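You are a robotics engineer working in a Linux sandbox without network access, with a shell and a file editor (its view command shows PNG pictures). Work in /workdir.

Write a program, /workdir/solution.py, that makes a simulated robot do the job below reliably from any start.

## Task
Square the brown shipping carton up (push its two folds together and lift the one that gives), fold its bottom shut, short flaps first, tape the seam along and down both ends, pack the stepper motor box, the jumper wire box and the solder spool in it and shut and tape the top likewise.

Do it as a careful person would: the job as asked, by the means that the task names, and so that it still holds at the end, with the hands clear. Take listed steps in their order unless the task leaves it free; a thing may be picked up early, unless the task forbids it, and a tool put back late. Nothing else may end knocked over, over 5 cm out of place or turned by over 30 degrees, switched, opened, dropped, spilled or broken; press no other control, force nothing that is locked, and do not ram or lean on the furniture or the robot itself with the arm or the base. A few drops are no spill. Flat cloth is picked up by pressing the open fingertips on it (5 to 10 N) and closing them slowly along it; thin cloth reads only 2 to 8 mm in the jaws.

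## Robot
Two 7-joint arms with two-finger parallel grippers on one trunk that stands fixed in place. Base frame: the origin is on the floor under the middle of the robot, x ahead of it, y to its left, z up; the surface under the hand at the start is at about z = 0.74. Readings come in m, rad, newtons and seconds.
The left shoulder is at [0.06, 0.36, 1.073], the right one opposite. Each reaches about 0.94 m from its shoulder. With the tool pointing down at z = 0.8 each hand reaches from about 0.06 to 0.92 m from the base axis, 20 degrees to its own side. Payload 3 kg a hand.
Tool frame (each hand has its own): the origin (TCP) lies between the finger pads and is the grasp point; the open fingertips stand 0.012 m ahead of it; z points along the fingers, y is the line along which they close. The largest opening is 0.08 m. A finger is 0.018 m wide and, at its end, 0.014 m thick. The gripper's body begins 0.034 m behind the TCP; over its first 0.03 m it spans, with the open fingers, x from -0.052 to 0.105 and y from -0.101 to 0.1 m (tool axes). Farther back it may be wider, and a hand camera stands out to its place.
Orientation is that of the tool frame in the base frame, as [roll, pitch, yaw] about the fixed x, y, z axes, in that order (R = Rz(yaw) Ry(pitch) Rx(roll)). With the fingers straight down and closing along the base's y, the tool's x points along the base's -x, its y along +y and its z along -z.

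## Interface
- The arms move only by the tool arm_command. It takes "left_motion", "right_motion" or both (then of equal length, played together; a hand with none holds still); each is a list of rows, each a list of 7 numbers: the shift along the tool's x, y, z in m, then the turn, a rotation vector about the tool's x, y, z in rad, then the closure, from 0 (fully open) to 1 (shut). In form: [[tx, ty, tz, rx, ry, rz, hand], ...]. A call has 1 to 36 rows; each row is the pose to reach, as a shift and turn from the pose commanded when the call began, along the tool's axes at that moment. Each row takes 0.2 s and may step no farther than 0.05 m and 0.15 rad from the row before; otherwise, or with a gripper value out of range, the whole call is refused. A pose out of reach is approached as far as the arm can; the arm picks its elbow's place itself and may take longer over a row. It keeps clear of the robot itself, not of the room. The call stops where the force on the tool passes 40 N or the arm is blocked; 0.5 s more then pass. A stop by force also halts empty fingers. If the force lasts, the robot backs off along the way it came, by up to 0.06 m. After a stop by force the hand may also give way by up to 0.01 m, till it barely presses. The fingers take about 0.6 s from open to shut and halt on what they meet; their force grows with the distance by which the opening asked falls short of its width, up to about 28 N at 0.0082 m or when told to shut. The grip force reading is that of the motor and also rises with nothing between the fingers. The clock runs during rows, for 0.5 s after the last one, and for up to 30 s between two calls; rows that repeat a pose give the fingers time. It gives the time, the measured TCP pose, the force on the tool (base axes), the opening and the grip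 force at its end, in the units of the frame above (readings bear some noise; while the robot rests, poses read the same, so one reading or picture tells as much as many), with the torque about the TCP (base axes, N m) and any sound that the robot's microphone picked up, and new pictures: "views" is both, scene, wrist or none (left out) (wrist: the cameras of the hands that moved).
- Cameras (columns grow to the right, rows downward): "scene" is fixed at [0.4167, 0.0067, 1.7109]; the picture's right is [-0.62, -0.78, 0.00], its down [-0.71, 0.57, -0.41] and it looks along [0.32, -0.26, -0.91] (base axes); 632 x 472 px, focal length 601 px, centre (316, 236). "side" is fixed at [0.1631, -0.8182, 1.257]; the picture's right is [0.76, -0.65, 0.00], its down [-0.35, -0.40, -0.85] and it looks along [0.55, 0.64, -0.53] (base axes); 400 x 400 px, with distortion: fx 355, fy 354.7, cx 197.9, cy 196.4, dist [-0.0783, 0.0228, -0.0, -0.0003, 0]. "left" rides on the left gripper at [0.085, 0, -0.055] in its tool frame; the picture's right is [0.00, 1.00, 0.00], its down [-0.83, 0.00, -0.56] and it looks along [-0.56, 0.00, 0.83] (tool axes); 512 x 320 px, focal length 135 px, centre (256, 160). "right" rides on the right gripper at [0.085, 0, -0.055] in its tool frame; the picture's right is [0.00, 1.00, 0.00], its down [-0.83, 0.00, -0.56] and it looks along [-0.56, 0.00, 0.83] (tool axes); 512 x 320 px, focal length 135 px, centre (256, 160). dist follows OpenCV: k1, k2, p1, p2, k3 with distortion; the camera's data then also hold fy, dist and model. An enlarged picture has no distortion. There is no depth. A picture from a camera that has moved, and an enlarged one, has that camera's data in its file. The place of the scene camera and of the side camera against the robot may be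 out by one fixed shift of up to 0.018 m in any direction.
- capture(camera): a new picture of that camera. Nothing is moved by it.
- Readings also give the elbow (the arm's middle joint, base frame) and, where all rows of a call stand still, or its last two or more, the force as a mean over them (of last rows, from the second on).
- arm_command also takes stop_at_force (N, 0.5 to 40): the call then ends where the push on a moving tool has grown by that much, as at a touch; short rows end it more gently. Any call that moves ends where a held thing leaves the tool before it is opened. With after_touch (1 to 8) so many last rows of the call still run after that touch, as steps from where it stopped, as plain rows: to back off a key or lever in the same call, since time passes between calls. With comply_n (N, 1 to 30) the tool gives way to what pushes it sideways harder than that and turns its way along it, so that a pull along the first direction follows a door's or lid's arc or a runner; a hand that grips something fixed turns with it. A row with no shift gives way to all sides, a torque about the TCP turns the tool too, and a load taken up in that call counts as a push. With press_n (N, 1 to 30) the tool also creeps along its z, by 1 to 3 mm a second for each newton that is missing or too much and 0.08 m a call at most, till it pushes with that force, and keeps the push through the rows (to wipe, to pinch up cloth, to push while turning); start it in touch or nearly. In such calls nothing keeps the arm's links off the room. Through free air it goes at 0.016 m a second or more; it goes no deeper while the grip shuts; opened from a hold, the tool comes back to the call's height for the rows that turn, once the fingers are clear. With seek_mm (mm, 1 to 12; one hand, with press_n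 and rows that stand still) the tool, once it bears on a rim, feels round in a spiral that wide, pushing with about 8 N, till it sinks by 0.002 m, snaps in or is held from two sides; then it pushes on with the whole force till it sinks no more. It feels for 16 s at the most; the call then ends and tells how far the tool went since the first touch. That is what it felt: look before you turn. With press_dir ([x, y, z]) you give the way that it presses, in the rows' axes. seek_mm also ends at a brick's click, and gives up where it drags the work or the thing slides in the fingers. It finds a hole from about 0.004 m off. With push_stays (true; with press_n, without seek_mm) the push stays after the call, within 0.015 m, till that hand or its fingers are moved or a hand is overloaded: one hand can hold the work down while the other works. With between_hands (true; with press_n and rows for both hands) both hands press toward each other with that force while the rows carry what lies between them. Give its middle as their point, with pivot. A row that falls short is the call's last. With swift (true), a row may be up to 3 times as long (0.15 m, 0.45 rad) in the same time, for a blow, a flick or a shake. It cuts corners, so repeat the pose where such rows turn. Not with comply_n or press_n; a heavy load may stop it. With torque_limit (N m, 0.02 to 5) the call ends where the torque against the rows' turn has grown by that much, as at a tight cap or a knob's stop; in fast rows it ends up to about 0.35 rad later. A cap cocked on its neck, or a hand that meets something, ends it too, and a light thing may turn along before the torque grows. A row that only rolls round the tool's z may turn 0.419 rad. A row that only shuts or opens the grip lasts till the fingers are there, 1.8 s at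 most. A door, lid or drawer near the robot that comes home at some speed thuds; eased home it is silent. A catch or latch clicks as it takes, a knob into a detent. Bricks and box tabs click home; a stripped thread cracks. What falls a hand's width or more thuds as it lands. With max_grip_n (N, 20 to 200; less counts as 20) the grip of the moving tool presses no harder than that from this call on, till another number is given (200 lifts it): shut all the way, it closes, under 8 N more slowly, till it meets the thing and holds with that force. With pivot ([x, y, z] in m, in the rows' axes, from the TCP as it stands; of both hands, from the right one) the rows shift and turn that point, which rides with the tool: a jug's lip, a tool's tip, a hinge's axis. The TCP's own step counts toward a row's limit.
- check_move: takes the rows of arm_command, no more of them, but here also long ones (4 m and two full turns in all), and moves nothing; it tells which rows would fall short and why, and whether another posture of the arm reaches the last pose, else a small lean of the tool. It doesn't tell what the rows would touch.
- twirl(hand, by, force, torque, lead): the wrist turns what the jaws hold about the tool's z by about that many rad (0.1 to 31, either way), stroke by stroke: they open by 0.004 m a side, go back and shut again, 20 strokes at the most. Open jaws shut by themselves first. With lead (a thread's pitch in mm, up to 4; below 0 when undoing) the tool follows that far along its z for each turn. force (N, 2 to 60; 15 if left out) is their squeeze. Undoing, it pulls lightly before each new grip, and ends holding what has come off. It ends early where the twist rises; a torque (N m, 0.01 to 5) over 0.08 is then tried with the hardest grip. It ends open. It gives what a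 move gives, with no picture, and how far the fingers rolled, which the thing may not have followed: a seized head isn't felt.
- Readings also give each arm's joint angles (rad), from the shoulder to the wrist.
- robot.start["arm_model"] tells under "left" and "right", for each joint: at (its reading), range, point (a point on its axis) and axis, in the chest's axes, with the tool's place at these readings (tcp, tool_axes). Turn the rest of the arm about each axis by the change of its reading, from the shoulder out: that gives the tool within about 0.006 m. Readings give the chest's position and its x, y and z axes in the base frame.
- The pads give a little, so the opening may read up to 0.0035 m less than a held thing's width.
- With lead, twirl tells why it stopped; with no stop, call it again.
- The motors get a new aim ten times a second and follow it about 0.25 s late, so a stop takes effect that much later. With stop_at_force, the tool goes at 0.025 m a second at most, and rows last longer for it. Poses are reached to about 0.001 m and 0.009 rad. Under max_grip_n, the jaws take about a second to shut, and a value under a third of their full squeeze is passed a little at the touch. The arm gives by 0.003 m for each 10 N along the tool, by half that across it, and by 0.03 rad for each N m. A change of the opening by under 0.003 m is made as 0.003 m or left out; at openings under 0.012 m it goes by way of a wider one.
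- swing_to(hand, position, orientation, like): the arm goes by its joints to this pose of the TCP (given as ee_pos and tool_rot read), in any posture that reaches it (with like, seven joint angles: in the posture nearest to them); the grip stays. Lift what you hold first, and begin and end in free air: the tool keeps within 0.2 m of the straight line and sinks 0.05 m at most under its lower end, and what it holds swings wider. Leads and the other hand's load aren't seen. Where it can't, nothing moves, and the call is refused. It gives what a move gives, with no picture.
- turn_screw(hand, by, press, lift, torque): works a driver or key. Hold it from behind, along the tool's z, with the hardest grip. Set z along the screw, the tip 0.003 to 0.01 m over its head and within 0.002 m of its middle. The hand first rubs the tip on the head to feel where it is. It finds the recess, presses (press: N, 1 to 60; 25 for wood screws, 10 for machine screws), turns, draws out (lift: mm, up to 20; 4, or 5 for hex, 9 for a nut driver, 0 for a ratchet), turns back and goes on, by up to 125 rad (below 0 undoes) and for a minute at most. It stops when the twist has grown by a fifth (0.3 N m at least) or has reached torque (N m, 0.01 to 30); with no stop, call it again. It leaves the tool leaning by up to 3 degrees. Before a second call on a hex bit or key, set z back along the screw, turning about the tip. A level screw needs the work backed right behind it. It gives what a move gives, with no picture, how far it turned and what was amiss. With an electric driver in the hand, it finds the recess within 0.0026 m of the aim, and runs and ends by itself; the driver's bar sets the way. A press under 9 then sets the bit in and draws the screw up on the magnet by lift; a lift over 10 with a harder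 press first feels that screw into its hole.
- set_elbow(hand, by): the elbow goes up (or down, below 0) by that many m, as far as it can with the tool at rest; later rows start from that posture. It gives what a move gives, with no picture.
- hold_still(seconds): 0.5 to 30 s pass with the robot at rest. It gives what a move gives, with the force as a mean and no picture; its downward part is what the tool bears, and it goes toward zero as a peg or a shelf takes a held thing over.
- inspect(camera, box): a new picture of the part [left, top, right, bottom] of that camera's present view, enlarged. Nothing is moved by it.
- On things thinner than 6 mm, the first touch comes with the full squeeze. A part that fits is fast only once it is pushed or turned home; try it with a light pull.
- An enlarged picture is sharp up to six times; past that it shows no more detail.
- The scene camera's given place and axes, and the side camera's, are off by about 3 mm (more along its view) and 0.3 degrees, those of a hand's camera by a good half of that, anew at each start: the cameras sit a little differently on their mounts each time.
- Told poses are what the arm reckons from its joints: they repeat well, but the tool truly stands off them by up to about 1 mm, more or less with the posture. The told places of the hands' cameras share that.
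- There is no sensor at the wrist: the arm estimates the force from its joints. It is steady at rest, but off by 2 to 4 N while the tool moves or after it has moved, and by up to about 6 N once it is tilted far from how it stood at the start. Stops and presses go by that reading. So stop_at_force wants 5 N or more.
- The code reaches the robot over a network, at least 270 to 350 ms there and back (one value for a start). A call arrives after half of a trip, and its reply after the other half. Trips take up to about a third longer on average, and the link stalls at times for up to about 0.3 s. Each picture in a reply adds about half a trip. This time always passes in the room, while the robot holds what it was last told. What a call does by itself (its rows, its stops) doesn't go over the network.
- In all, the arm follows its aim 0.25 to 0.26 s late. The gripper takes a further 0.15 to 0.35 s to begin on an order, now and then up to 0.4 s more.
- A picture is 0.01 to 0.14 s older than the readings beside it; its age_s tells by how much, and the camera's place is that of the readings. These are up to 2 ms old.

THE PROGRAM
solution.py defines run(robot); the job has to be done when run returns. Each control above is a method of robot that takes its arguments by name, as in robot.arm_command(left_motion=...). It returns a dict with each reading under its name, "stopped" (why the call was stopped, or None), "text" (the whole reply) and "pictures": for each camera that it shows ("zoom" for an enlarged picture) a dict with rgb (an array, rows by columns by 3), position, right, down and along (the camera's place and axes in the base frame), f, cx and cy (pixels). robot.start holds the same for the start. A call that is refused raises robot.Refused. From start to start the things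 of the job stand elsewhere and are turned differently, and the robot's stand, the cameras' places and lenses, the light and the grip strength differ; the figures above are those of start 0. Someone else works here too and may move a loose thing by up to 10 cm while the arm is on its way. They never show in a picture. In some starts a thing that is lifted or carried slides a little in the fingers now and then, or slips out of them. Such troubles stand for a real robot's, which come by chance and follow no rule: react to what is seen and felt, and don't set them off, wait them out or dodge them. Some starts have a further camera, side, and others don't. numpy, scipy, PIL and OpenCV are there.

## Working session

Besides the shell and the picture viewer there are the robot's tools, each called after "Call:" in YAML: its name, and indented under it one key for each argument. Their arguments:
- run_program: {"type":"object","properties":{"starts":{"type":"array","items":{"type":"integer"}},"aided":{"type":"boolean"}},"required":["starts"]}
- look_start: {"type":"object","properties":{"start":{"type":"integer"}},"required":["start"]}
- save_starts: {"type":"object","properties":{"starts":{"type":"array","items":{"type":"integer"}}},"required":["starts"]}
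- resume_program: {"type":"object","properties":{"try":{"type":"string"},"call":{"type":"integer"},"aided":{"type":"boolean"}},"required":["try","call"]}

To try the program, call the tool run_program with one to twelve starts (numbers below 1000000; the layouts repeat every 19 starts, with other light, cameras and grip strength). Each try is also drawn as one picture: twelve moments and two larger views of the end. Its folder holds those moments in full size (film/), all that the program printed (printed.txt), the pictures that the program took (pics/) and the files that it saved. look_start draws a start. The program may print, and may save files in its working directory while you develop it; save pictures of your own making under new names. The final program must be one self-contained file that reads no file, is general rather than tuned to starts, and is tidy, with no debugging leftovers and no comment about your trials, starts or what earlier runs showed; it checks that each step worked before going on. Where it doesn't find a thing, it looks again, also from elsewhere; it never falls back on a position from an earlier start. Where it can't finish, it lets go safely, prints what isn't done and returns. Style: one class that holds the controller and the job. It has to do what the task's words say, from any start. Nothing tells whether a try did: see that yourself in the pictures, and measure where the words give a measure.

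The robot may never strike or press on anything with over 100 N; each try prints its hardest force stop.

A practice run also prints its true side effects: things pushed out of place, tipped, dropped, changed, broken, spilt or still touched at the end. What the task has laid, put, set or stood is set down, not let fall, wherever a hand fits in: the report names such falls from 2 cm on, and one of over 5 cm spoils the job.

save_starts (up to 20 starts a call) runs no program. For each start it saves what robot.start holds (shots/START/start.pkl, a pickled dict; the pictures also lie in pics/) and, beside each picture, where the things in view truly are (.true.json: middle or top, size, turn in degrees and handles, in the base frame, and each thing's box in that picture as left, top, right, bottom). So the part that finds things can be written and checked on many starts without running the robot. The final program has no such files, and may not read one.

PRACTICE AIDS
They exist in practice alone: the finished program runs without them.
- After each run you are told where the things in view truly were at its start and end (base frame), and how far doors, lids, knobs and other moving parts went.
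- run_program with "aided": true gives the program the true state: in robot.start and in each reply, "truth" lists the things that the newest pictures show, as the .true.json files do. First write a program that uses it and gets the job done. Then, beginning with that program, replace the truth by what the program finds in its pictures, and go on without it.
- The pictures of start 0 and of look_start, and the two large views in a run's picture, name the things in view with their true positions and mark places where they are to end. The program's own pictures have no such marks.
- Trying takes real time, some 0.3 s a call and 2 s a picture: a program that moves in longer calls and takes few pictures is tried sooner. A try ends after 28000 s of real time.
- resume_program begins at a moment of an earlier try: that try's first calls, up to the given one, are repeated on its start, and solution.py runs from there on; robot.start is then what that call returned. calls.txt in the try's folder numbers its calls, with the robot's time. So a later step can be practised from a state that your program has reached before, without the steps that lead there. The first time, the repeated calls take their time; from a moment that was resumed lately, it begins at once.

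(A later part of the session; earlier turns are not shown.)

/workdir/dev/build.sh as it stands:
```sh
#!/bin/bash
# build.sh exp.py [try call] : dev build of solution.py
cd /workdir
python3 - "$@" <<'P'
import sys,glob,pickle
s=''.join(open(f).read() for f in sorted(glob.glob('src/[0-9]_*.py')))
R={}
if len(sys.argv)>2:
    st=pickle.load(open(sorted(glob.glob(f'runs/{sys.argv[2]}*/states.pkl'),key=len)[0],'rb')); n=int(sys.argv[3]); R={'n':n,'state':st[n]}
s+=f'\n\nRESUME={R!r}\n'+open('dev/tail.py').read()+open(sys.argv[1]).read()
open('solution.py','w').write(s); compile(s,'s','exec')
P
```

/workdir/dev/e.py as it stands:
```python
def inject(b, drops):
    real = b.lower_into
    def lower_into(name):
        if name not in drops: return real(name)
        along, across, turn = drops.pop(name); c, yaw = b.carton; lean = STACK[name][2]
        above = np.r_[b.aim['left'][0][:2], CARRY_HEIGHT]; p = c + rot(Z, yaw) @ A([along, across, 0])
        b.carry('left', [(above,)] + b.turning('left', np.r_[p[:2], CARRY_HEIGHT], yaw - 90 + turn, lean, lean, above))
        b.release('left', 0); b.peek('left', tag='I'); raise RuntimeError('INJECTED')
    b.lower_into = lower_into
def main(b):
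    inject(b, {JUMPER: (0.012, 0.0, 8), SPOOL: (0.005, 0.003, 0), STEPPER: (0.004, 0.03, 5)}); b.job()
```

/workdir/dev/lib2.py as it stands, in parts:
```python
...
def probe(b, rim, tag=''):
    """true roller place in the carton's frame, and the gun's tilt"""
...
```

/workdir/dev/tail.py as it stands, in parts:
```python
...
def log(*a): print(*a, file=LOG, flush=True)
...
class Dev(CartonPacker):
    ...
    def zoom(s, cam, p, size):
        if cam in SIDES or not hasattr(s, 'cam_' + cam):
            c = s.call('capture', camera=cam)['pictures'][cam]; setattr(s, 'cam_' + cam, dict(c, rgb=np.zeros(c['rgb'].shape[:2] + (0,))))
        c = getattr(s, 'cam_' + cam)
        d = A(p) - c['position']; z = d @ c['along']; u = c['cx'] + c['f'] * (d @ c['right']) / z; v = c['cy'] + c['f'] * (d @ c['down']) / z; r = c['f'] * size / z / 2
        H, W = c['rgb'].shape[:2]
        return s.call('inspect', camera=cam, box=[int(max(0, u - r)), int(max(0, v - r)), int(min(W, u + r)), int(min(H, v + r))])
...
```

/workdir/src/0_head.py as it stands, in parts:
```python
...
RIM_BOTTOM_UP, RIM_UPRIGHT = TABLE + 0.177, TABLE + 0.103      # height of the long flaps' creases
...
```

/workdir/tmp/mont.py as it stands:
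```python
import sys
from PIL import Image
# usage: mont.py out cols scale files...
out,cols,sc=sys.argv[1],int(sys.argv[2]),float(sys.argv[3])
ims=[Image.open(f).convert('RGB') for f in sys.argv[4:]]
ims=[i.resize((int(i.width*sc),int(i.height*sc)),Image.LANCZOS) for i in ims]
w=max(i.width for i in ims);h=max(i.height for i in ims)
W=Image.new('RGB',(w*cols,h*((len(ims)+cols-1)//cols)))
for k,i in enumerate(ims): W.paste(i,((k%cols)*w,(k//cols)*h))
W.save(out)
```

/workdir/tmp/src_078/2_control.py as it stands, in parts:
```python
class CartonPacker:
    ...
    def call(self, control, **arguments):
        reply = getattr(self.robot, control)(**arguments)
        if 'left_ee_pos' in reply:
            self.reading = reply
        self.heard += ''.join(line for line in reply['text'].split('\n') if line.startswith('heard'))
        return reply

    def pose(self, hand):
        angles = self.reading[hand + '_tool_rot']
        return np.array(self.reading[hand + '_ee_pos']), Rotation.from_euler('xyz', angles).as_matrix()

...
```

View /workdir/tmp/m.png

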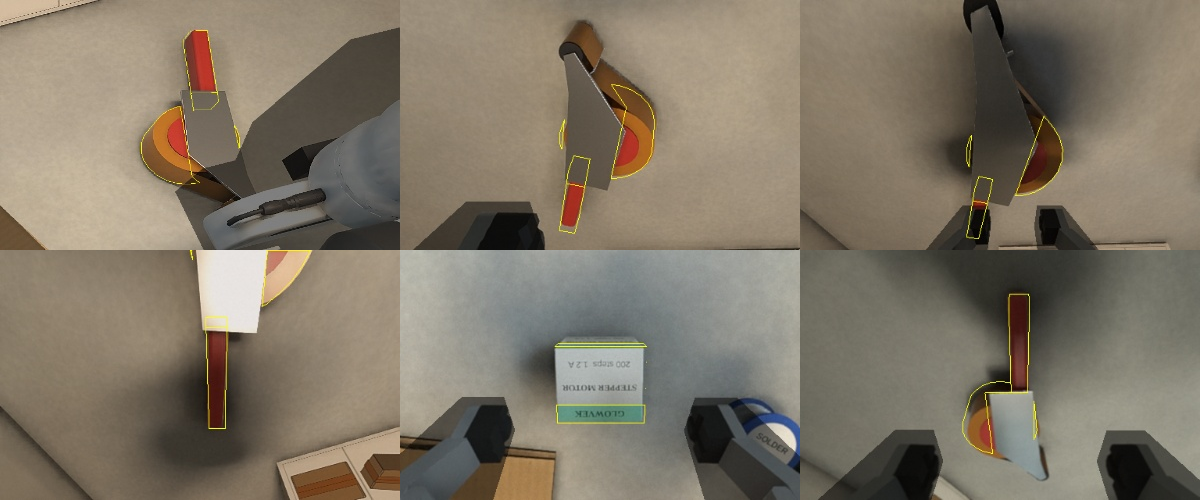

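```bash
cd /workdir && cat dev/lib2.py > dev/e.py && cat >> dev/e.py <<'P'
def main(b):
    probe(b, RIM_UPRIGHT, 'now'); log(b.T.get('red tape gun'), b.pose('right')[0])
    b.zoom('scene', b.pose('right')[0] - Z * .1, .4); b.call('capture', camera='right'); b.call('capture', camera='left')
P
dev/build.sh dev/e.py 081_start56 425
```

```text
(no output)
```

Call:
resume_program:
  try: "081_start56"
  call: 425
  aided: true

```text
start 56: the program ran to its end; ended at 727 s after 5 calls; force stops 0; side effects: spares carton back top is still touched; spares carton front top is still touched; spares gun is still touched; picture: runs/082_start56/film.png
truly, at the start (base frame, m): brown shipping carton middle [0.525, -0.254, 0.742], turned -110.0 degrees; stepper motor box middle [0.562, 0.021, 0.764], turned 120.0 degrees; brown shipping carton inside top [0.483, -0.238, 0.818], turned -110.0 degrees; jumper wire box middle [0.696, -0.115, 0.755], turned -89.0 degrees; solder spool middle [0.684, 0.006, 0.755], turned 174.0 degrees; brown shipping carton back top flap middle [0.557, -0.425, 0.751], turned to 0.0 degrees (shut 90.0, open 0.0); brown shipping carton back wall middle [0.474, -0.394, 0.751], turned to 178.0 degrees (shut 90.0, open 0.0); brown shipping carton back bottom flap middle [0.39, -0.364, 0.751], turned to 0.0 degrees (shut 90.0, open 0.0); brown shipping carton right bottom flap middle [0.382, -0.398, 0.744], turned to -0.0 degrees (shut 90.0, open 0.0); brown shipping carton front top flap middle [0.609, -0.284, 0.742], turned to 0.0 degrees (shut 90.0, open 0.0); brown shipping carton left top flap middle [0.617, -0.25, 0.748], turned to 0.0 degrees (shut 90.0, open 0.0); brown shipping carton left wall middle [0.537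, -0.221, 0.748], turned to 2.0 degrees (shut 90.0, open 0.0); red tape gun middle [0.609, -0.693, 0.769], turned 24.0 degrees; brown shipping carton front bottom flap middle [0.442, -0.223, 0.742], turned to 0.0 degrees (shut 90.0, open 0.0); brown shipping carton left bottom flap middle [0.458, -0.192, 0.748], turned to 0.0 degrees (shut 90.0, open 0.0); purple resistor block middle [0.612, 0.368, 0.765], turned -90.0 degrees
truly, at the end (base frame, m): brown shipping carton middle [0.546, 0.028, 0.792], turned 22.0 degrees; stepper motor box middle [0.587, -0.068, 0.798], turned 113.0 degrees; jumper wire box middle [0.574, -0.036, 0.759], turned 23.0 degrees; solder spool middle [0.565, -0.014, 0.789], turned -113.0 degrees; brown shipping carton left top flap middle [0.509, -0.068, 0.837], turned to 93.6 degrees (shut 90.0, open 0.0); brown shipping carton left wall middle [0.474, -0.084, 0.792], turned to 87.5 degrees (shut 90.0, open 0.0); brown shipping carton front top flap middle [0.56, -0.007, 0.843], turned to 90.4 degrees (shut 90.0, open 0.0); brown shipping carton back top flap middle [0.595, -0.076, 0.843], turned to 90.5 degrees (shut 90.0, open 0.0); brown shipping carton left bottom flap middle [0.509, -0.068, 0.748], turned to 94.0 degrees (shut 90.0, open 0.0); brown shipping carton back wall middle [0.61, -0.111, 0.792], turned to 92.5 degrees (shut 90.0, open 0.0); brown shipping carton front bottom flap middle [0.56, -0.007, 0.742], turned to 90.2 degrees (shut 90.0, open 0.0); brown shipping carton back bottom flap middle [0.595, -0.076, 0.742], turned to 90.2 degrees (shut 90.0, open 0.0); brown shipping carton right top flap middle [0.647, -0.015, 0.835], turned to 96.8 degrees (shut 90.0, open 0.0); red tape gun middle [0.786, -0.047, 0.873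], turned -69.0 degrees; brown shipping carton right bottom flap middle [0.646, -0.015, 0.746], turned to 89.9 degrees (shut 90.0, open 0.0); brown shipping carton right wall middle [0.681, 0.001, 0.792], turned to 87.5 degrees (shut 90.0, open 0.0)
truly, parts that move: brown shipping carton back top flap turns from 90 (shut) to 0 (open) degrees: 0 at the start, -109.7 to 90.5 on the way, 90.5 at the end; brown shipping carton back wall turns from 90 (shut) to 0 (open) degrees: 178 at the start, 48.7 to 178 on the way, 92.5 at the end; brown shipping carton back bottom flap turns from 90 (shut) to 0 (open) degrees: 0 at the start, 0 to 90.5 on the way, 90.2 at the end; brown shipping carton right bottom flap turns from 90 (shut) to 0 (open) degrees: -0 at the start, -0 to 147 on the way, 89.9 at the end; brown shipping carton front top flap turns from 90 (shut) to 0 (open) degrees: 0 at the start, -110.5 to 90.4 on the way, 90.4 at the end; brown shipping carton left top flap turns from 90 (shut) to 0 (open) degrees: 0 at the start, 0 to 157.2 on the way, 93.6 at the end; brown shipping carton left wall turns from 90 (shut) to 0 (open) degrees: 2 at the start, 2 to 131.3 on the way, 87.5 at the end; brown shipping carton front bottom flap turns from 90 (shut) to 0 (open) degrees: 0 at the start, 0 to 90.6 on the way, 90.2 at the end
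```

```bash
cd /workdir && cat runs/082*/log.txt | cut -c1-400; python3 tmp/mont.py tmp/m.png 3 0.65 $(ls runs/082*/pics/*.png | tail -3)
```

```text
   PROBE now tilt1.7 roller[156, -169, -131]
{'name': 'red tape gun', 'centre': [0.786, -0.047, 0.873], 'size': [0.307, 0.125, 0.058], 'yaw': -69.0, 'tilt': 53, 'foot_top_z': [0.733, 1.014], 'handles': [[0.749, 0.0, 0.948]], 'n': 426} [0.7383 0.0248 0.9886]
```

View /workdir/tmp/m.png

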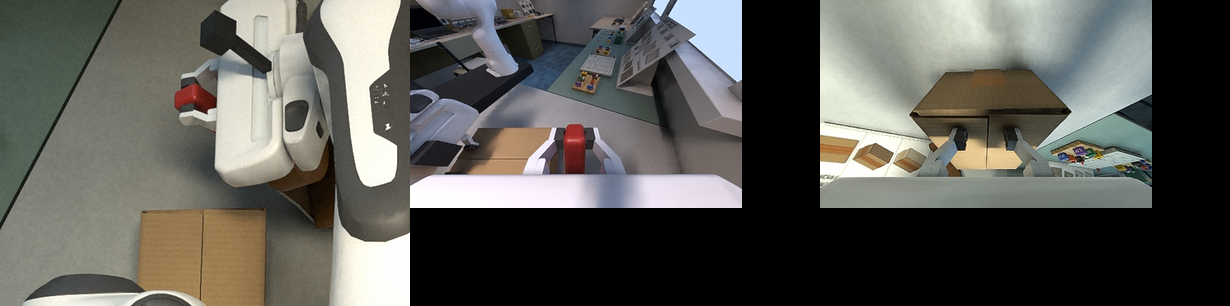

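```bash
cd /workdir; ls; wc -l src/*; cat src/0_head.py
```

```text
__pycache__
dev
pics
runs
shots
solution.py
src
start0
tmp
  197 src/0_head.py
  157 src/1_sight.py
  140 src/2_control.py
  175 src/3_vision.py
  325 src/4_steps.py
  182 src/5_items.py
  189 src/6_job.py
    4 src/7_run.txt
 1369 total
"""Square up a flat shipping carton, tape its bottom, pack three things in it and tape its top."""
from contextlib import suppress
from functools import cache, partial
from itertools import permutations, product

import cv2
import numpy as np
from scipy.optimize import minimize
from scipy.spatial.transform import Rotation

X, Y, Z = np.eye(3)
TABLE = 0.74
SIDES = {'left': 1, 'right': -1}
CAMERAS = ('scene', *SIDES)

# The carton, measured between the middles of its walls (m).
LENGTH, WIDTH, HEIGHT, FLAP, CARD = 0.223, 0.153, 0.101, 0.075, 0.003
FLAT_LENGTH, FLAT_WIDTH = 0.37, 0.25
RIM_BOTTOM_UP, RIM_UPRIGHT = TABLE + 0.177, TABLE + 0.103      # height of the long flaps' creases
SPREAD = -55.0                                                  # their angle when they have been bent outwards

# The tape gun lying on its plate: origin in the middle of its roll, x towards the roller.
GUN_GRIP, GUN_ROLLER, ROLLER_RADIUS = np.array([-0.075, -0.029, 0.0]), np.array([0.111, -0.0595, 0.0]), 0.012
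GUN_LEAN = -17.0                                                # of the hand, so that the handle's tail bears against it
GUN_RESTS = [(0, 0, 0.029), (90, 6, 0.06), (180, 0, 0.029),     # turn about the handle, pitch, height
             (270, -25, 0.054), (270, 0, 0.054), (270, 23, 0.054)]
CLEARING, GUN_YAW = np.array([0.6, -0.47, TABLE]), 5.0          # where there is room to turn the gun
GUN_WAY = np.array([0.55, -0.41, 0.97])                         # where it is hung upright, the wrist clear of the room's wall
TAIL = 0.045                                                    # the roller's way on an end wall, which stops short of its middle

# The things to pack: size along the jaws, between them and upwards; the turn that leaves them alike.
JUMPER, SPOOL, STEPPER = 'jumper wire box', 'solder spool', 'stepper motor box'
GUN, FLAT, ON_END = 'tape gun', 'flat carton', 'carton on its end'
SIZES = {JUMPER: (0.105, 0.048, 0.030), SPOOL: (0.054, 0.054, 0.030), STEPPER: (0.050, 0.056, 0.048)}
SYMMETRY = {JUMPER: 180, SPOOL: 15, STEPPER: 90}
SURE = {JUMPER: 0.7, SPOOL: 0.45, STEPPER: 0.68, GUN: 0.6}  # the likeness from which a thing counts as seen
# They are stacked in the carton's middle, the only part that a hand can reach down into:
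# place across the carton, height of what they stand on, lean of the hand.
STACK = {JUMPER: (0.008, 0.0035, 25), SPOOL: (0.034, 0.0335, 27), STEPPER: (-0.027, 0.0335, 4)}
GRIP_DEPTH, CARRY_HEIGHT, LEANS = 0.006, TABLE + 0.245, (25, 15, 0, 35)
PARKING = {JUMPER: (0.78, 0.2), SPOOL: (0.68, 0.205), STEPPER: (0.74, 0.06)}

# The hand, and where both arms work well together.
TIP, FINGER_WIDTH, FINGER_THICKNESS, OPENING = 0.012, 0.018, 0.014, 0.08
HAND = np.array([(0, side * y, z, radius) for side in (1, -1) for y, z, radius in (     # as balls, in its own axes
    (0.047, 0.004, 0.01), (0.053, -0.016, 0.013), (0.088, -0.048, 0.015),
    (0.075, -0.062, 0.029), (0.045, -0.062, 0.029), (0.015, -0.062, 0.029))]
    + [(-0.038, 0, -0.06, 0.016), (0.087, 0.02, -0.055, 0.022), (0.087, -0.02, -0.055, 0.022)]
    + [(0, 0, z, 0.05) for z in (-0.12, -0.16, -0.2, -0.24)])
SHOULDER, UPPER_ARM, FOREARM, FOREARM_BULGE = np.array([0.06, 0.36, 1.073]), 0.326, 0.393, 0.075
WRIST, WRIST_OFFSET = 0.207, 0.088
STIFFNESS = 2700.0                                              # N per m that the arm gives
TURNING_PLACE, FLAT_PLACE = np.array([0.55, -0.15, TABLE]), np.array([0.555, -0.085, TABLE])
STATION, STATION_YAW = np.array([0.58, -0.04, TABLE]), 22.0
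OPEN_CARTON = [(STATION, STATION_YAW, size) for size in ((0.23, 0.16, 0.177), (0.23, 0.28, 0.15))]
BENCH = np.array([0.65, -0.31, TABLE]), 0, (0.8, 1.28, 0.1)    # where things are sought
BACKDROP_X, BACKDROP_Y = 0.8, 0.15                              # the instruction card leans beyond this corner
HOME = {'left': np.array([0.45, 0.25, 1.08]), 'right': np.array([0.45, -0.33, 1.08])}
LOOKOUTS = {'left': [(0.45, 0.25, 1.08), (0.62, 0.1, 1.1), (0.33, 0.36, 1.12)],
            'right': [(0.45, -0.33, 1.08), (0.5, -0.56, 1.05), (0.33, -0.42, 1.12)]}
POSTURE = {'left': [-0.1, -0.45, -0.1, 2.5, 0.0, 1.1, -0.2], 'right': [0.0, -0.5, 0.05, 2.5, 0.0, 1.1, 0.05]}


def unit(vector):
    return vector / np.linalg.norm(vector, axis=-1, keepdims=True)


def rot(axis, degrees):
    return cv2.Rodrigues(unit(axis) * np.radians(degrees))[0]


def sin(degrees):
    return np.sin(np.radians(degrees))


def cos(degrees):
    return np.cos(np.radians(degrees))


def wrap(degrees, period=360.0):
    """The same angle, within half a period of zero."""
    return (degrees + period / 2) % period - period / 2


def frame(z, x):
    """The tool's axes with the fingers along z and the camera towards x."""
    z = unit(z)
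    x = unit(x - z * np.dot(x, z))
    return np.column_stack([x, np.cross(z, x), z])


def down(yaw, lean=0.0):
    """Fingers down; at yaw 0 the camera is on the robot's side. A lean raises the camera."""
    return rot(Z, yaw) @ frame(-Z, -X) @ rot(Y, lean)


def touching(point, normal, axes, closure):
    """Where the TCP is when the foremost fingertip corner touches a face at this point."""
    half = OPENING * (1 - closure) / 2 + FINGER_THICKNESS
    x, y = -(axes.T @ normal)[:2]
    corner = [FINGER_WIDTH / 2 * np.clip(x / 0.1, -1, 1), half * np.clip(y / 0.1, -1, 1), TIP]
    return point - axes @ corner


def hand_yaw(hand, yaw):
    """The same yaw, counted within the range over which this wrist turns."""
    middle = -70 * SIDES[hand]
    return middle + wrap(yaw - middle)


def distance(points, box):
    """From points to a box that stands on the table: (place, yaw, (length, width, height))."""
    place, yaw, size = box
    outside = abs((points - place) @ rot(Z, yaw)) - np.array(size) * [0.5, 0.5, 1]
    return np.linalg.norm(np.maximum(outside, 0), axis=-1) + np.minimum(outside.max(axis=-1), 0)


def outline(name, places, yaw):
    """Points on the footprint of a thing at each of these places."""
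    points = np.array(list(product((-0.5, 0, 0.5), (-0.5, 0, 0.5), [0]))) * SIZES[name]
    return places[..., None, :] + (points if name == SPOOL else points @ rot(Z, -yaw))


def grip_height(name):
    return Z * (SIZES[name][2] - GRIP_DEPTH)


def hand_clearance(tcp, axes, boxes):
    balls = np.asarray(tcp)[..., None, :] + HAND[:, :3] @ axes.T
    return np.min([distance(balls, box) - HAND[:, 3] for box in boxes], axis=(0, -1))


def arm_in(hand, tcp, axes):
    """How far an arm with its elbow up is from being stretched, and points inside its forearm, which bulges on the inner side."""
    shoulder = elbow = SHOULDER * [1, SIDES[hand], 1]
    flange, raised, spans = tcp - axes[:, 2] * WRIST, Z + Y * SIDES[hand] * 0.3, []
    for _ in range(3):
        inward = unit((elbow - flange) @ axes[:, :2] @ axes[:, :2].T)
        wrist = flange + inward * WRIST_OFFSET
        way, span = unit(wrist - shoulder), np.linalg.norm(wrist - shoulder, axis=-1, keepdims=True)
        along = np.minimum((span ** 2 + UPPER_ARM ** 2 - FOREARM ** 2) / (2 * span), UPPER_ARM)
        elbow = shoulder + way * along + unit(raised - way * (way @ raised)[..., None]) * np.sqrt(UPPER_ARM ** 2 - along ** 2)
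        spans.append(span[..., 0])
    bulge = np.cross(inward, axes[:, 2]) * SIDES[hand] * FOREARM_BULGE
    return UPPER_ARM + FOREARM - spans[0], np.array([wrist + (elbow - wrist) * part + aside for part in (0, 0.2) for aside in (0, bulge)])


def ease(hand, tcp, yaw, lean, boxes, caution=1.0):
    """How much room and reach an arm has to spare in a pose, up to a comfortable amount; negative if none."""
    axes = down(yaw, lean)
    slack, forearm = arm_in(hand, tcp, axes)
    forearm = np.min([distance(forearm, box) for box in boxes], axis=(0, 1))
    balls = tcp[..., None, :] + HAND[:, :3] @ axes.T
    depth = np.where(balls[..., 1] - HAND[:, 3] < BACKDROP_Y, balls[..., 0] + HAND[:, 3] - (balls[..., 2] - TABLE) / 2, 0)
    free_to = np.maximum(BACKDROP_X, np.where(tcp[..., 1] < BACKDROP_Y + 0.02, tcp[..., 0] + 0.045, 0))
    winding = np.full_like(free_to, min((150 - abs(wrap(yaw + 70 * SIDES[hand]))) / 1000, 0.025))
    return np.minimum.reduce([slack - 0.008, forearm - 0.057, winding,
                              2 * hand_clearance(tcp, axes, boxes) - 0.004, (free_to - depth.max(axis=-1)) * caution])


@cache
def spots_to_pack_from(name, yaw):
    """The places beside the open carton where the left hand can take a thing up at this yaw."""
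    places = block(np.arange(0.55, 0.865, 0.01), np.arange(-0.1, 0.215, 0.01), [TABLE])
    places = places[(places[:, 0] < BACKDROP_X - 0.025) | (places[:, 1] > BACKDROP_Y + 0.03)]
    return places[ease('left', places + grip_height(name), yaw, STACK[name][2], OPEN_CARTON) > 0.004]


def flat_path(centre, angle):
    """The flat carton's poses on its way into place: drawn clear, turned, then pushed in."""
    turn = wrap(90 - angle)
    if abs(turn) < 8 and np.linalg.norm(centre - FLAT_PLACE) < 0.03:
        return [(centre, angle), (FLAT_PLACE, angle + turn)]
    turned = [(TURNING_PLACE, angle + np.clip(turn, -80, 80) * part) for part in np.linspace(0, 1, 13)]
    return ([(place, angle) for place in np.linspace(centre, TURNING_PLACE, 4)[:-1]] + turned
            + [(FLAT_PLACE, angle + turn)] * int(abs(turn) <= 80))


def gun_grip(place, yaw):
    return place + rot(Z, yaw) @ GUN_GRIP + Z * GUN_RESTS[0][2]


def gun_pose(top, yaw, along, height, tilt, wind=0.0, aside=0.0, shorter=0.0):
    """The hand's pose that brings the hanging gun's roller to a point, given from the middle of the carton's top.

    The hand is wound on about its grip, so that the jaws press the roller on a wall like a spring.
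    """
    held = rot(Z, yaw) @ np.column_stack([-Z, X, -Y]) @ rot(Z, tilt)
    roller = top + rot(Z, yaw) @ np.array([along, aside, height])
    return roller + held @ (GUN_GRIP - GUN_ROLLER + X * shorter), held @ rot(Z, wind) @ down(0, GUN_LEAN)


def paced(speed, *pairs):
    """Waypoints of both hands, to be reached at this speed."""
    return [[(*pose, None, None)[:3] + (speed,) for pose in pair] for pair in pairs]
```

```bash
cd /workdir; cat src/1_sight.py src/2_control.py
```

```text
def block(xs, ys, zs):
    return np.array(list(product(xs, ys, zs)), float)


def disc(x, y, z, radius):
    return np.array([(x + radius * cos(angle), y + radius * sin(angle), z) for angle in range(0, 360, 15)])


def drum(x, y, radius):
    return np.r_[disc(x, y, -0.024, radius), disc(x, y, 0.024, radius)]


def placed(layers, x, y, yaw, height=0.0):
    """A model is a list of layers, each a colour and the convex parts that show it. This puts one on the table."""
    axes = rot(Z, yaw)
    return [(colour, [part @ axes.T + (x, y, TABLE + height) for part in parts]) for colour, parts in layers]


HANDLE, ROLL = block((-0.183, -0.063), (-0.04, -0.018), (-0.0155, 0.0155)), drum(0, 0, 0.055)
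NOSE = np.r_[drum(0.11, -0.0595, 0.012), drum(0.025, -0.02, 0.02)]
PLATE = np.array([(x, y, -0.028) for x, y in ((-0.071, -0.047), (-0.071, 0.014), (0.06, 0.012), (0.124, -0.044), (0.119, -0.053))])
HIDDEN_BY = np.empty((0, 3))                                    # in a list of parts: those after it hide those before it
LOOKS = {
    JUMPER: [('dark green', [block((-0.0525, 0.0525), (-0.024, 0.024), (0, 0.03))]),
             ('mint', [block((-0.0525, -0.0265), (-0.024, 0.024), [0.03])])],
    SPOOL: [('blue', [np.r_[disc(0, 0, 0.03, 0.027)[[k - 1, k]], disc(0, 0, 0.03, 0.02)[[k - 1, k]]] for k in range(24)]),
            ('pale', [disc(0, 0, 0.03, 0.0195)])],
    STEPPER: [('mint', [block((-0.025, -0.012), (-0.028, 0.028), [0.048])]),
              ('green', [block((-0.025, 0.025), (-0.028, 0.028), (0.036, 0.048)), HIDDEN_BY,
                         block((-0.012, 0.025), (-0.028, 0.028), [0.048])]),
              ('pale', [block((-0.025, 0.025), (-0.028, 0.028), [0.048])])],
    FLAT: [('brown', [block((-FLAT_LENGTH / 2, FLAT_LENGTH / 2), (-FLAT_WIDTH / 2, FLAT_WIDTH / 2), (0.002, 0.009))])],
    ON_END: [('brown', [block((-0.126, 0.053), (-0.078, 0.078), (0, 0.226))])]}

# From close by the things lie in the hand's shadow, where only their hues tell.
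HUES = {JUMPER: LOOKS[JUMPER][:1], SPOOL: LOOKS[SPOOL][:1], STEPPER: LOOKS[STEPPER][1:2]}


def first_steps(name):
    return (0.015, 0.015, 6) if name == FLAT else (0.006, 0.006, 8 * (name != SPOOL))


def resting_gun(x, y, yaw, turn, pitch, height):
    """The tape gun, turned about its handle from lying on its plate."""
    parts = [HANDLE, ROLL, HIDDEN_BY, PLATE] if turn == 180 else [HANDLE, ROLL, NOSE]
    parts = [part @ (rot(Y, -pitch) @ rot(X, turn)).T for part in parts]
    return placed([('red', parts[:1]), ('warm', parts)], x, y, yaw, height)


def lying_carton(x, y, yaw, wall):
    """The carton on its long side, its short walls raised by this angle; x, y are the middle of that side."""
    section = [(end * LENGTH / 2 - up * WIDTH * cos(wall), up * (CARD + WIDTH * abs(sin(wall))))
               for end, up in product((-1, 1), (0, 1))]
    return placed([('brown', [np.array([(u, side * FLAT_WIDTH / 2, z) for u, z in section for side in (-1, 1)])])], x, y, yaw)


def standing_carton(rim, x, y, yaw, skew, short, long):
    """The carton with its upper flaps turned in by these angles."""
    half = np.array([LENGTH, WIDTH]) / 2
    parts = [block((-half[0], half[0]), (-half[1], half[1]), [0])] * (rim == RIM_UPRIGHT)
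    for side, (axis, angle, hinge) in product((-1, 1), ((0, short, rim - CARD), (1, long, rim))):
        faces, width = half[axis] + np.array([-CARD, CARD]) / 2, half[1 - axis] + CARD / 2
        wall = block(side * faces, (-width, width), (0, hinge - TABLE))
        flap = np.array([(side * (face - reach * sin(angle)), end * (width - CARD), hinge - TABLE + reach * cos(angle))
                         for face, reach, end in product(faces, (0, FLAP), (-1, 1))])
        parts += [part[:, [axis, 1 - axis, 2]] for part in (wall, flap)]
    return placed([('brown', [part + np.outer(part[:, 1] * sin(skew), X) for part in parts])], x, y, yaw)


def project(camera, points):
    offset = points - camera['position']
    depth = np.maximum(offset @ camera['along'], 0.005)[..., None]
    return offset @ np.transpose([camera['right'], camera['down']]) / depth * camera['f'] + (camera['cx'], camera['cy'])


def back_project(camera, pixel, height):
    ray = np.array([(pixel[0] - camera['cx']) / camera['f'], (pixel[1] - camera['cy']) / camera['f'], 1])
    ray = ray @ np.array([camera['right'], camera['down'], camera['along']])
    return camera['position'] + ray * (height - camera['position'][2]) / ray[2]


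def silhouette(view, parts):
    mask, shade = np.zeros(view['rgb'].shape[:2], np.uint8), 1
    for part in parts:
        if len(part):
            corners = np.clip(project(view, part) - 0.5, -9000, 9000) * 16
            cv2.fillConvexPoly(mask, cv2.convexHull(corners.astype(np.int32)), shade, shift=4)
        else:
            shade = 0
    return mask


def tints(picture):
    """The logarithms of red to green, of blue to green and of the brightness."""
    light = np.log(cv2.GaussianBlur(picture['rgb'].astype(np.float32), (0, 0), 0.8) + 4)
    return np.dstack([light[..., 0] - light[..., 1], light[..., 2] - light[..., 1], light.mean(axis=2)])


def colour_cast(picture):
    """The tint in which a camera shows the grey table."""
    points = block(np.arange(0.42, 0.79, 0.01), np.arange(-0.6, 0.24, 0.01), [TABLE])
    pixels = project(picture, points).astype(int)
    pixels = pixels[(pixels >= 0).all(axis=1) & (pixels < picture['rgb'].shape[1::-1]).all(axis=1)]
    samples = tints(picture)[pixels[:, 1], pixels[:, 0]]
    samples = samples[samples[:, 2] > np.median(samples[:, 2]) - 0.8]
    warmth = samples[:, 0] - samples[:, 1]
    return np.median(samples[abs(warmth - np.percentile(warmth, 30)) < 0.08], axis=0) * [1, 1, 0]


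def colour_maps(picture, cast, scale):
    """For each colour a map from -1 (not it) to 1; scale is the size of a pixel on the things."""
    red, blue, light = cv2.split(tints(picture) - np.float32(cast))
    coarse = cv2.resize(np.uint8(light * 40), None, fx=scale / 0.006, fy=scale / 0.006, interpolation=cv2.INTER_AREA)
    light -= cv2.resize(cv2.medianBlur(coarse, 27).astype(np.float32) + 0.5, light.shape[::-1]) / 40
    green, pale = (-red - 0.14) / 0.12, (light - 0.13) / 0.12
    mint = np.minimum(green, (light + 0.3) / 0.25)
    maps = {'brown': np.minimum.reduce([(-blue - 0.2 * red - 0.112) / 0.07, red / 0.06, (0.65 - red) / 0.15]),
            'red': (red + 0.6 * blue - 0.35) / 0.25, 'warm': (red - 0.16) / 0.12,
            'green': green, 'mint': mint, 'pale': np.maximum(pale, mint),
            'dark green': np.maximum(green, (-light - 0.75) / 0.3), 'blue': np.minimum(blue - red - 0.25, blue - 0.18) / 0.2}
    return {colour: cv2.GaussianBlur(np.clip(values, -1, 1), (0, 0), max(0.6, 0.0008 / scale)) for colour, values in maps.items()}


def match(views, layers):
    """The area of the right colour that a model covers in the views, less that of the wrong one."""
    total = 0.0
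    for view, (colour, parts) in product(views, layers):
        mask = silhouette(view, parts)
        total += cv2.mean(view[colour], mask)[0] * cv2.countNonZero(mask) * view['scale'] ** 2
    return total


def likeness(views, layers):
    """From 0 to 1, how well a model's layers agree with the patches of their colours, as far as they are in sight."""
    shares = []
    for colour, parts in layers:
        common, union, seen = 0, 1e-6, 0
        for view in views:
            inside = silhouette(view, parts) > 0
            near = cv2.distanceTransform(np.uint8(~inside), cv2.DIST_L2, 3) < 0.2 * np.sqrt(inside.sum())
            common += np.sum(inside & (view[colour] > 0)) * view['scale'] ** 2
            union += np.sum(inside & (view[colour] < 0) | near & (view[colour] > 0)) * view['scale'] ** 2
            seen = max(seen, np.sum(inside & (view[colour] != 0)) / (np.sum(inside) + 20))
        shares.append(common / union * min(1, seen / 0.35))
    return np.prod(shares) ** (1 / len(shares))


def fit(views, model, guess, steps):
    """The model's parameters that match the views best, sought from a guess; those with no step stay."""
    guess, steps = np.array(guess, float), np.diag(steps)[np.flatnonzero(steps)]
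    for size in (1, 0.3):
        simplex = np.vstack([np.zeros(len(steps)), np.eye(len(steps))]) * size
        guess = guess + minimize(lambda change: -match(views, model(*(guess + change @ steps))), simplex[0], method='Nelder-Mead',
                                 options={'initial_simplex': simplex, 'xatol': 0.03, 'fatol': 1, 'maxfev': 300}).x @ steps
    return guess




class CartonPacker:
    """Controller and job. A waypoint is (position, axes, closure, speed); None or nothing keeps a part."""

    def __init__(self, robot):
        self.robot = robot
        self.reading = robot.start
        self.aim = {hand: self.pose(hand) for hand in SIDES}
        self.closure = {hand: 1 - self.gap(hand) / OPENING for hand in SIDES}
        self.loaded, self.heard = set(), ''
        self.cameras, self.views, self.screens = {}, [], ()
        self.sought = self.found = self.flat = self.lying = self.carton = self.gun = self.gun_home = self.taken = self.brought = self.taped = None
        self.items, self.flat_lane = {}, []

    # ------------------------------------------------------------------ controller

    def call(self, control, **arguments):
        reply = getattr(self.robot, control)(**arguments)
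        if 'left_ee_pos' in reply:
            self.reading = reply
        self.heard += ''.join(line for line in reply['text'].split('\n') if line.startswith('heard'))
        return reply

    def pose(self, hand):
        angles = self.reading[hand + '_tool_rot']
        return np.array(self.reading[hand + '_ee_pos']), Rotation.from_euler('xyz', angles).as_matrix()

    def gap(self, hand):
        return self.reading[hand + '_finger_gap']

    def force(self, hand):
        return np.array(self.reading[hand + '_force'])

    def rows(self, paths, speed, turn):
        """Cuts the hands' paths into rows of equal timing."""
        now = {hand: (*self.aim[hand], self.closure[hand]) for hand in paths}
        rows = {hand: [] for hand in paths}
        for index in range(max(map(len, paths.values()))):
            steps, goals = 1, {}
            for hand, path in paths.items():
                given = (*path[min(index, len(path) - 1)], None, None, None)
                goal = tuple(old if new is None else new for old, new in zip(now[hand], given))
                twist = Rotation.from_matrix(now[hand][1].T @ goal[1]).as_rotvec()
                length = np.linalg.norm(goal[0] - now[hand][0]) / min(0.2 * (given[3] or speed), 0.049)
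                steps = max(steps, int(np.ceil(max(length, np.linalg.norm(twist) / min(0.2 * turn, 0.148)) - 0.001)))
                goals[hand] = goal, twist
            for hand, (goal, twist) in goals.items():
                position, axes, _ = now[hand]
                for part in np.arange(1, steps + 1) / steps:
                    turned = axes @ Rotation.from_rotvec(twist * part).as_matrix()
                    rows[hand].append((position + (goal[0] - position) * part, turned, goal[2]))
                now[hand] = goal
        return rows

    def move(self, left=None, right=None, speed=0.24, turn=0.74, may_stop=False, **options):
        """Moves through waypoints. Tells whether it got there; a stop raises unless may_stop."""
        paths = {hand: path if isinstance(path, list) else [path]
                 for hand, path in (('left', left), ('right', right)) if path is not None}
        rows = self.rows(paths, speed, turn)
        for first in range(0, max(map(len, rows.values())), 36):
            motions = {}
            for hand in paths:
                origin, base = self.aim[hand]
                motions[hand + '_motion'] = [
                    np.r_[base.T @ (position - origin), Rotation.from_matrix(base.T @ axes).as_rotvec(),
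                          np.clip(closure, 0, 1)].tolist() for position, axes, closure in rows[hand][first:first + 36]]
            reply = self.call('arm_command', **motions, **options)
            for hand in paths:
                position, axes, self.closure[hand] = rows[hand][first:first + 36][-1]
                self.aim[hand] = position, axes
            short = [hand for hand in paths if 'out of reach' in reply['text'] and not self.has_arrived(hand)]
            self.aim.update({hand: self.pose(hand) for hand in (SIDES if reply['stopped'] else short)})
            if (reply['stopped'] or short) and may_stop:
                return False
            if reply['stopped'] or short:
                raise RuntimeError(f'a move was cut short ({reply["stopped"] or "a pose is out of reach"})')
        return True

    def has_arrived(self, hand):
        return all(np.linalg.norm(told - aimed) < limit for told, aimed, limit in zip(self.pose(hand), self.aim[hand], (0.004, 0.04)))

    def move_both(self, pairs, **options):
        return self.move([pair[0] for pair in pairs], [pair[1] for pair in pairs], **options)

    def move_hand(self, hand, path, **options):
        return self.move(**{hand: path}, **options)

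    def shifted(self, hand, shift):
        return (self.aim[hand][0] + shift,)

    def seize(self, hand, force):
        self.move_hand(hand, [(None, None, 1)] * 2, max_grip_n=force)
        self.loaded.add(hand)

    def release(self, hand, closure):
        self.loaded.discard(hand)
        self.move_hand(hand, [(None, None, closure)] * 2)

    def holds(self, hand):
        return hand in self.loaded and self.gap(hand) > 0.012

    def carry(self, hand, path):
        """Moves a hand that holds a thing, and makes sure that the thing comes along."""
        if self.holds(hand):
            self.move_hand(hand, path)
        if not self.holds(hand):
            raise RuntimeError('the thing is no longer in the fingers')

    def swing(self, hand, position, axes, like):
        angles = Rotation.from_matrix(axes).as_euler('xyz')
        reply = self.call('swing_to', hand=hand, position=position.tolist(), orientation=angles.tolist(), like=like)
        self.aim[hand] = position, axes
        if reply['stopped']:
            self.aim = {hand: self.pose(hand) for hand in SIDES}
            raise RuntimeError(f'a swing was cut short ({reply["stopped"]})')

    def go_home(self, *hands):
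        """Takes hands that are in free air back beside the work, in the arms' usual posture."""
        hands = [hand for hand in hands or SIDES if np.linalg.norm(self.aim[hand][0] - HOME[hand]) > 0.005]
        if hands:
            self.move(**{hand: ((self.aim[hand][0] + HOME[hand]) / 2 * (X + Y) + max(self.aim[hand][0][2], 1.03) * Z, None, 0)
                         for hand in hands})
        for hand in hands:
            self.swing(hand, HOME[hand], down(0), POSTURE[hand])

    def reach_in(self, hand, path):
        """Moves one hand while the other makes room for it."""
        self.move(**{name: path if name == hand else (HOME[name] + Y * side * 0.2,) for name, side in SIDES.items()})

    def yaw(self, hand):
        closing = self.aim[hand][1] @ Y
        return hand_yaw(hand, np.degrees(np.arctan2(-closing[0], closing[1])))

    def turning(self, hand, position, yaw, lean=0.0, first_lean=0.0, start=None):
        """Waypoints to a pose with the fingers down, turning the way that the wrist allows."""
        start, first, last = self.aim[hand][0] if start is None else start, self.yaw(hand), hand_yaw(hand, yaw)
        parts = np.linspace(0, 1, 2 + int(abs(last - first) / 60))[1:]
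        return [(start + (position - start) * part, down(first + (last - first) * part, first_lean + (lean - first_lean) * part))
                for part in parts]
```

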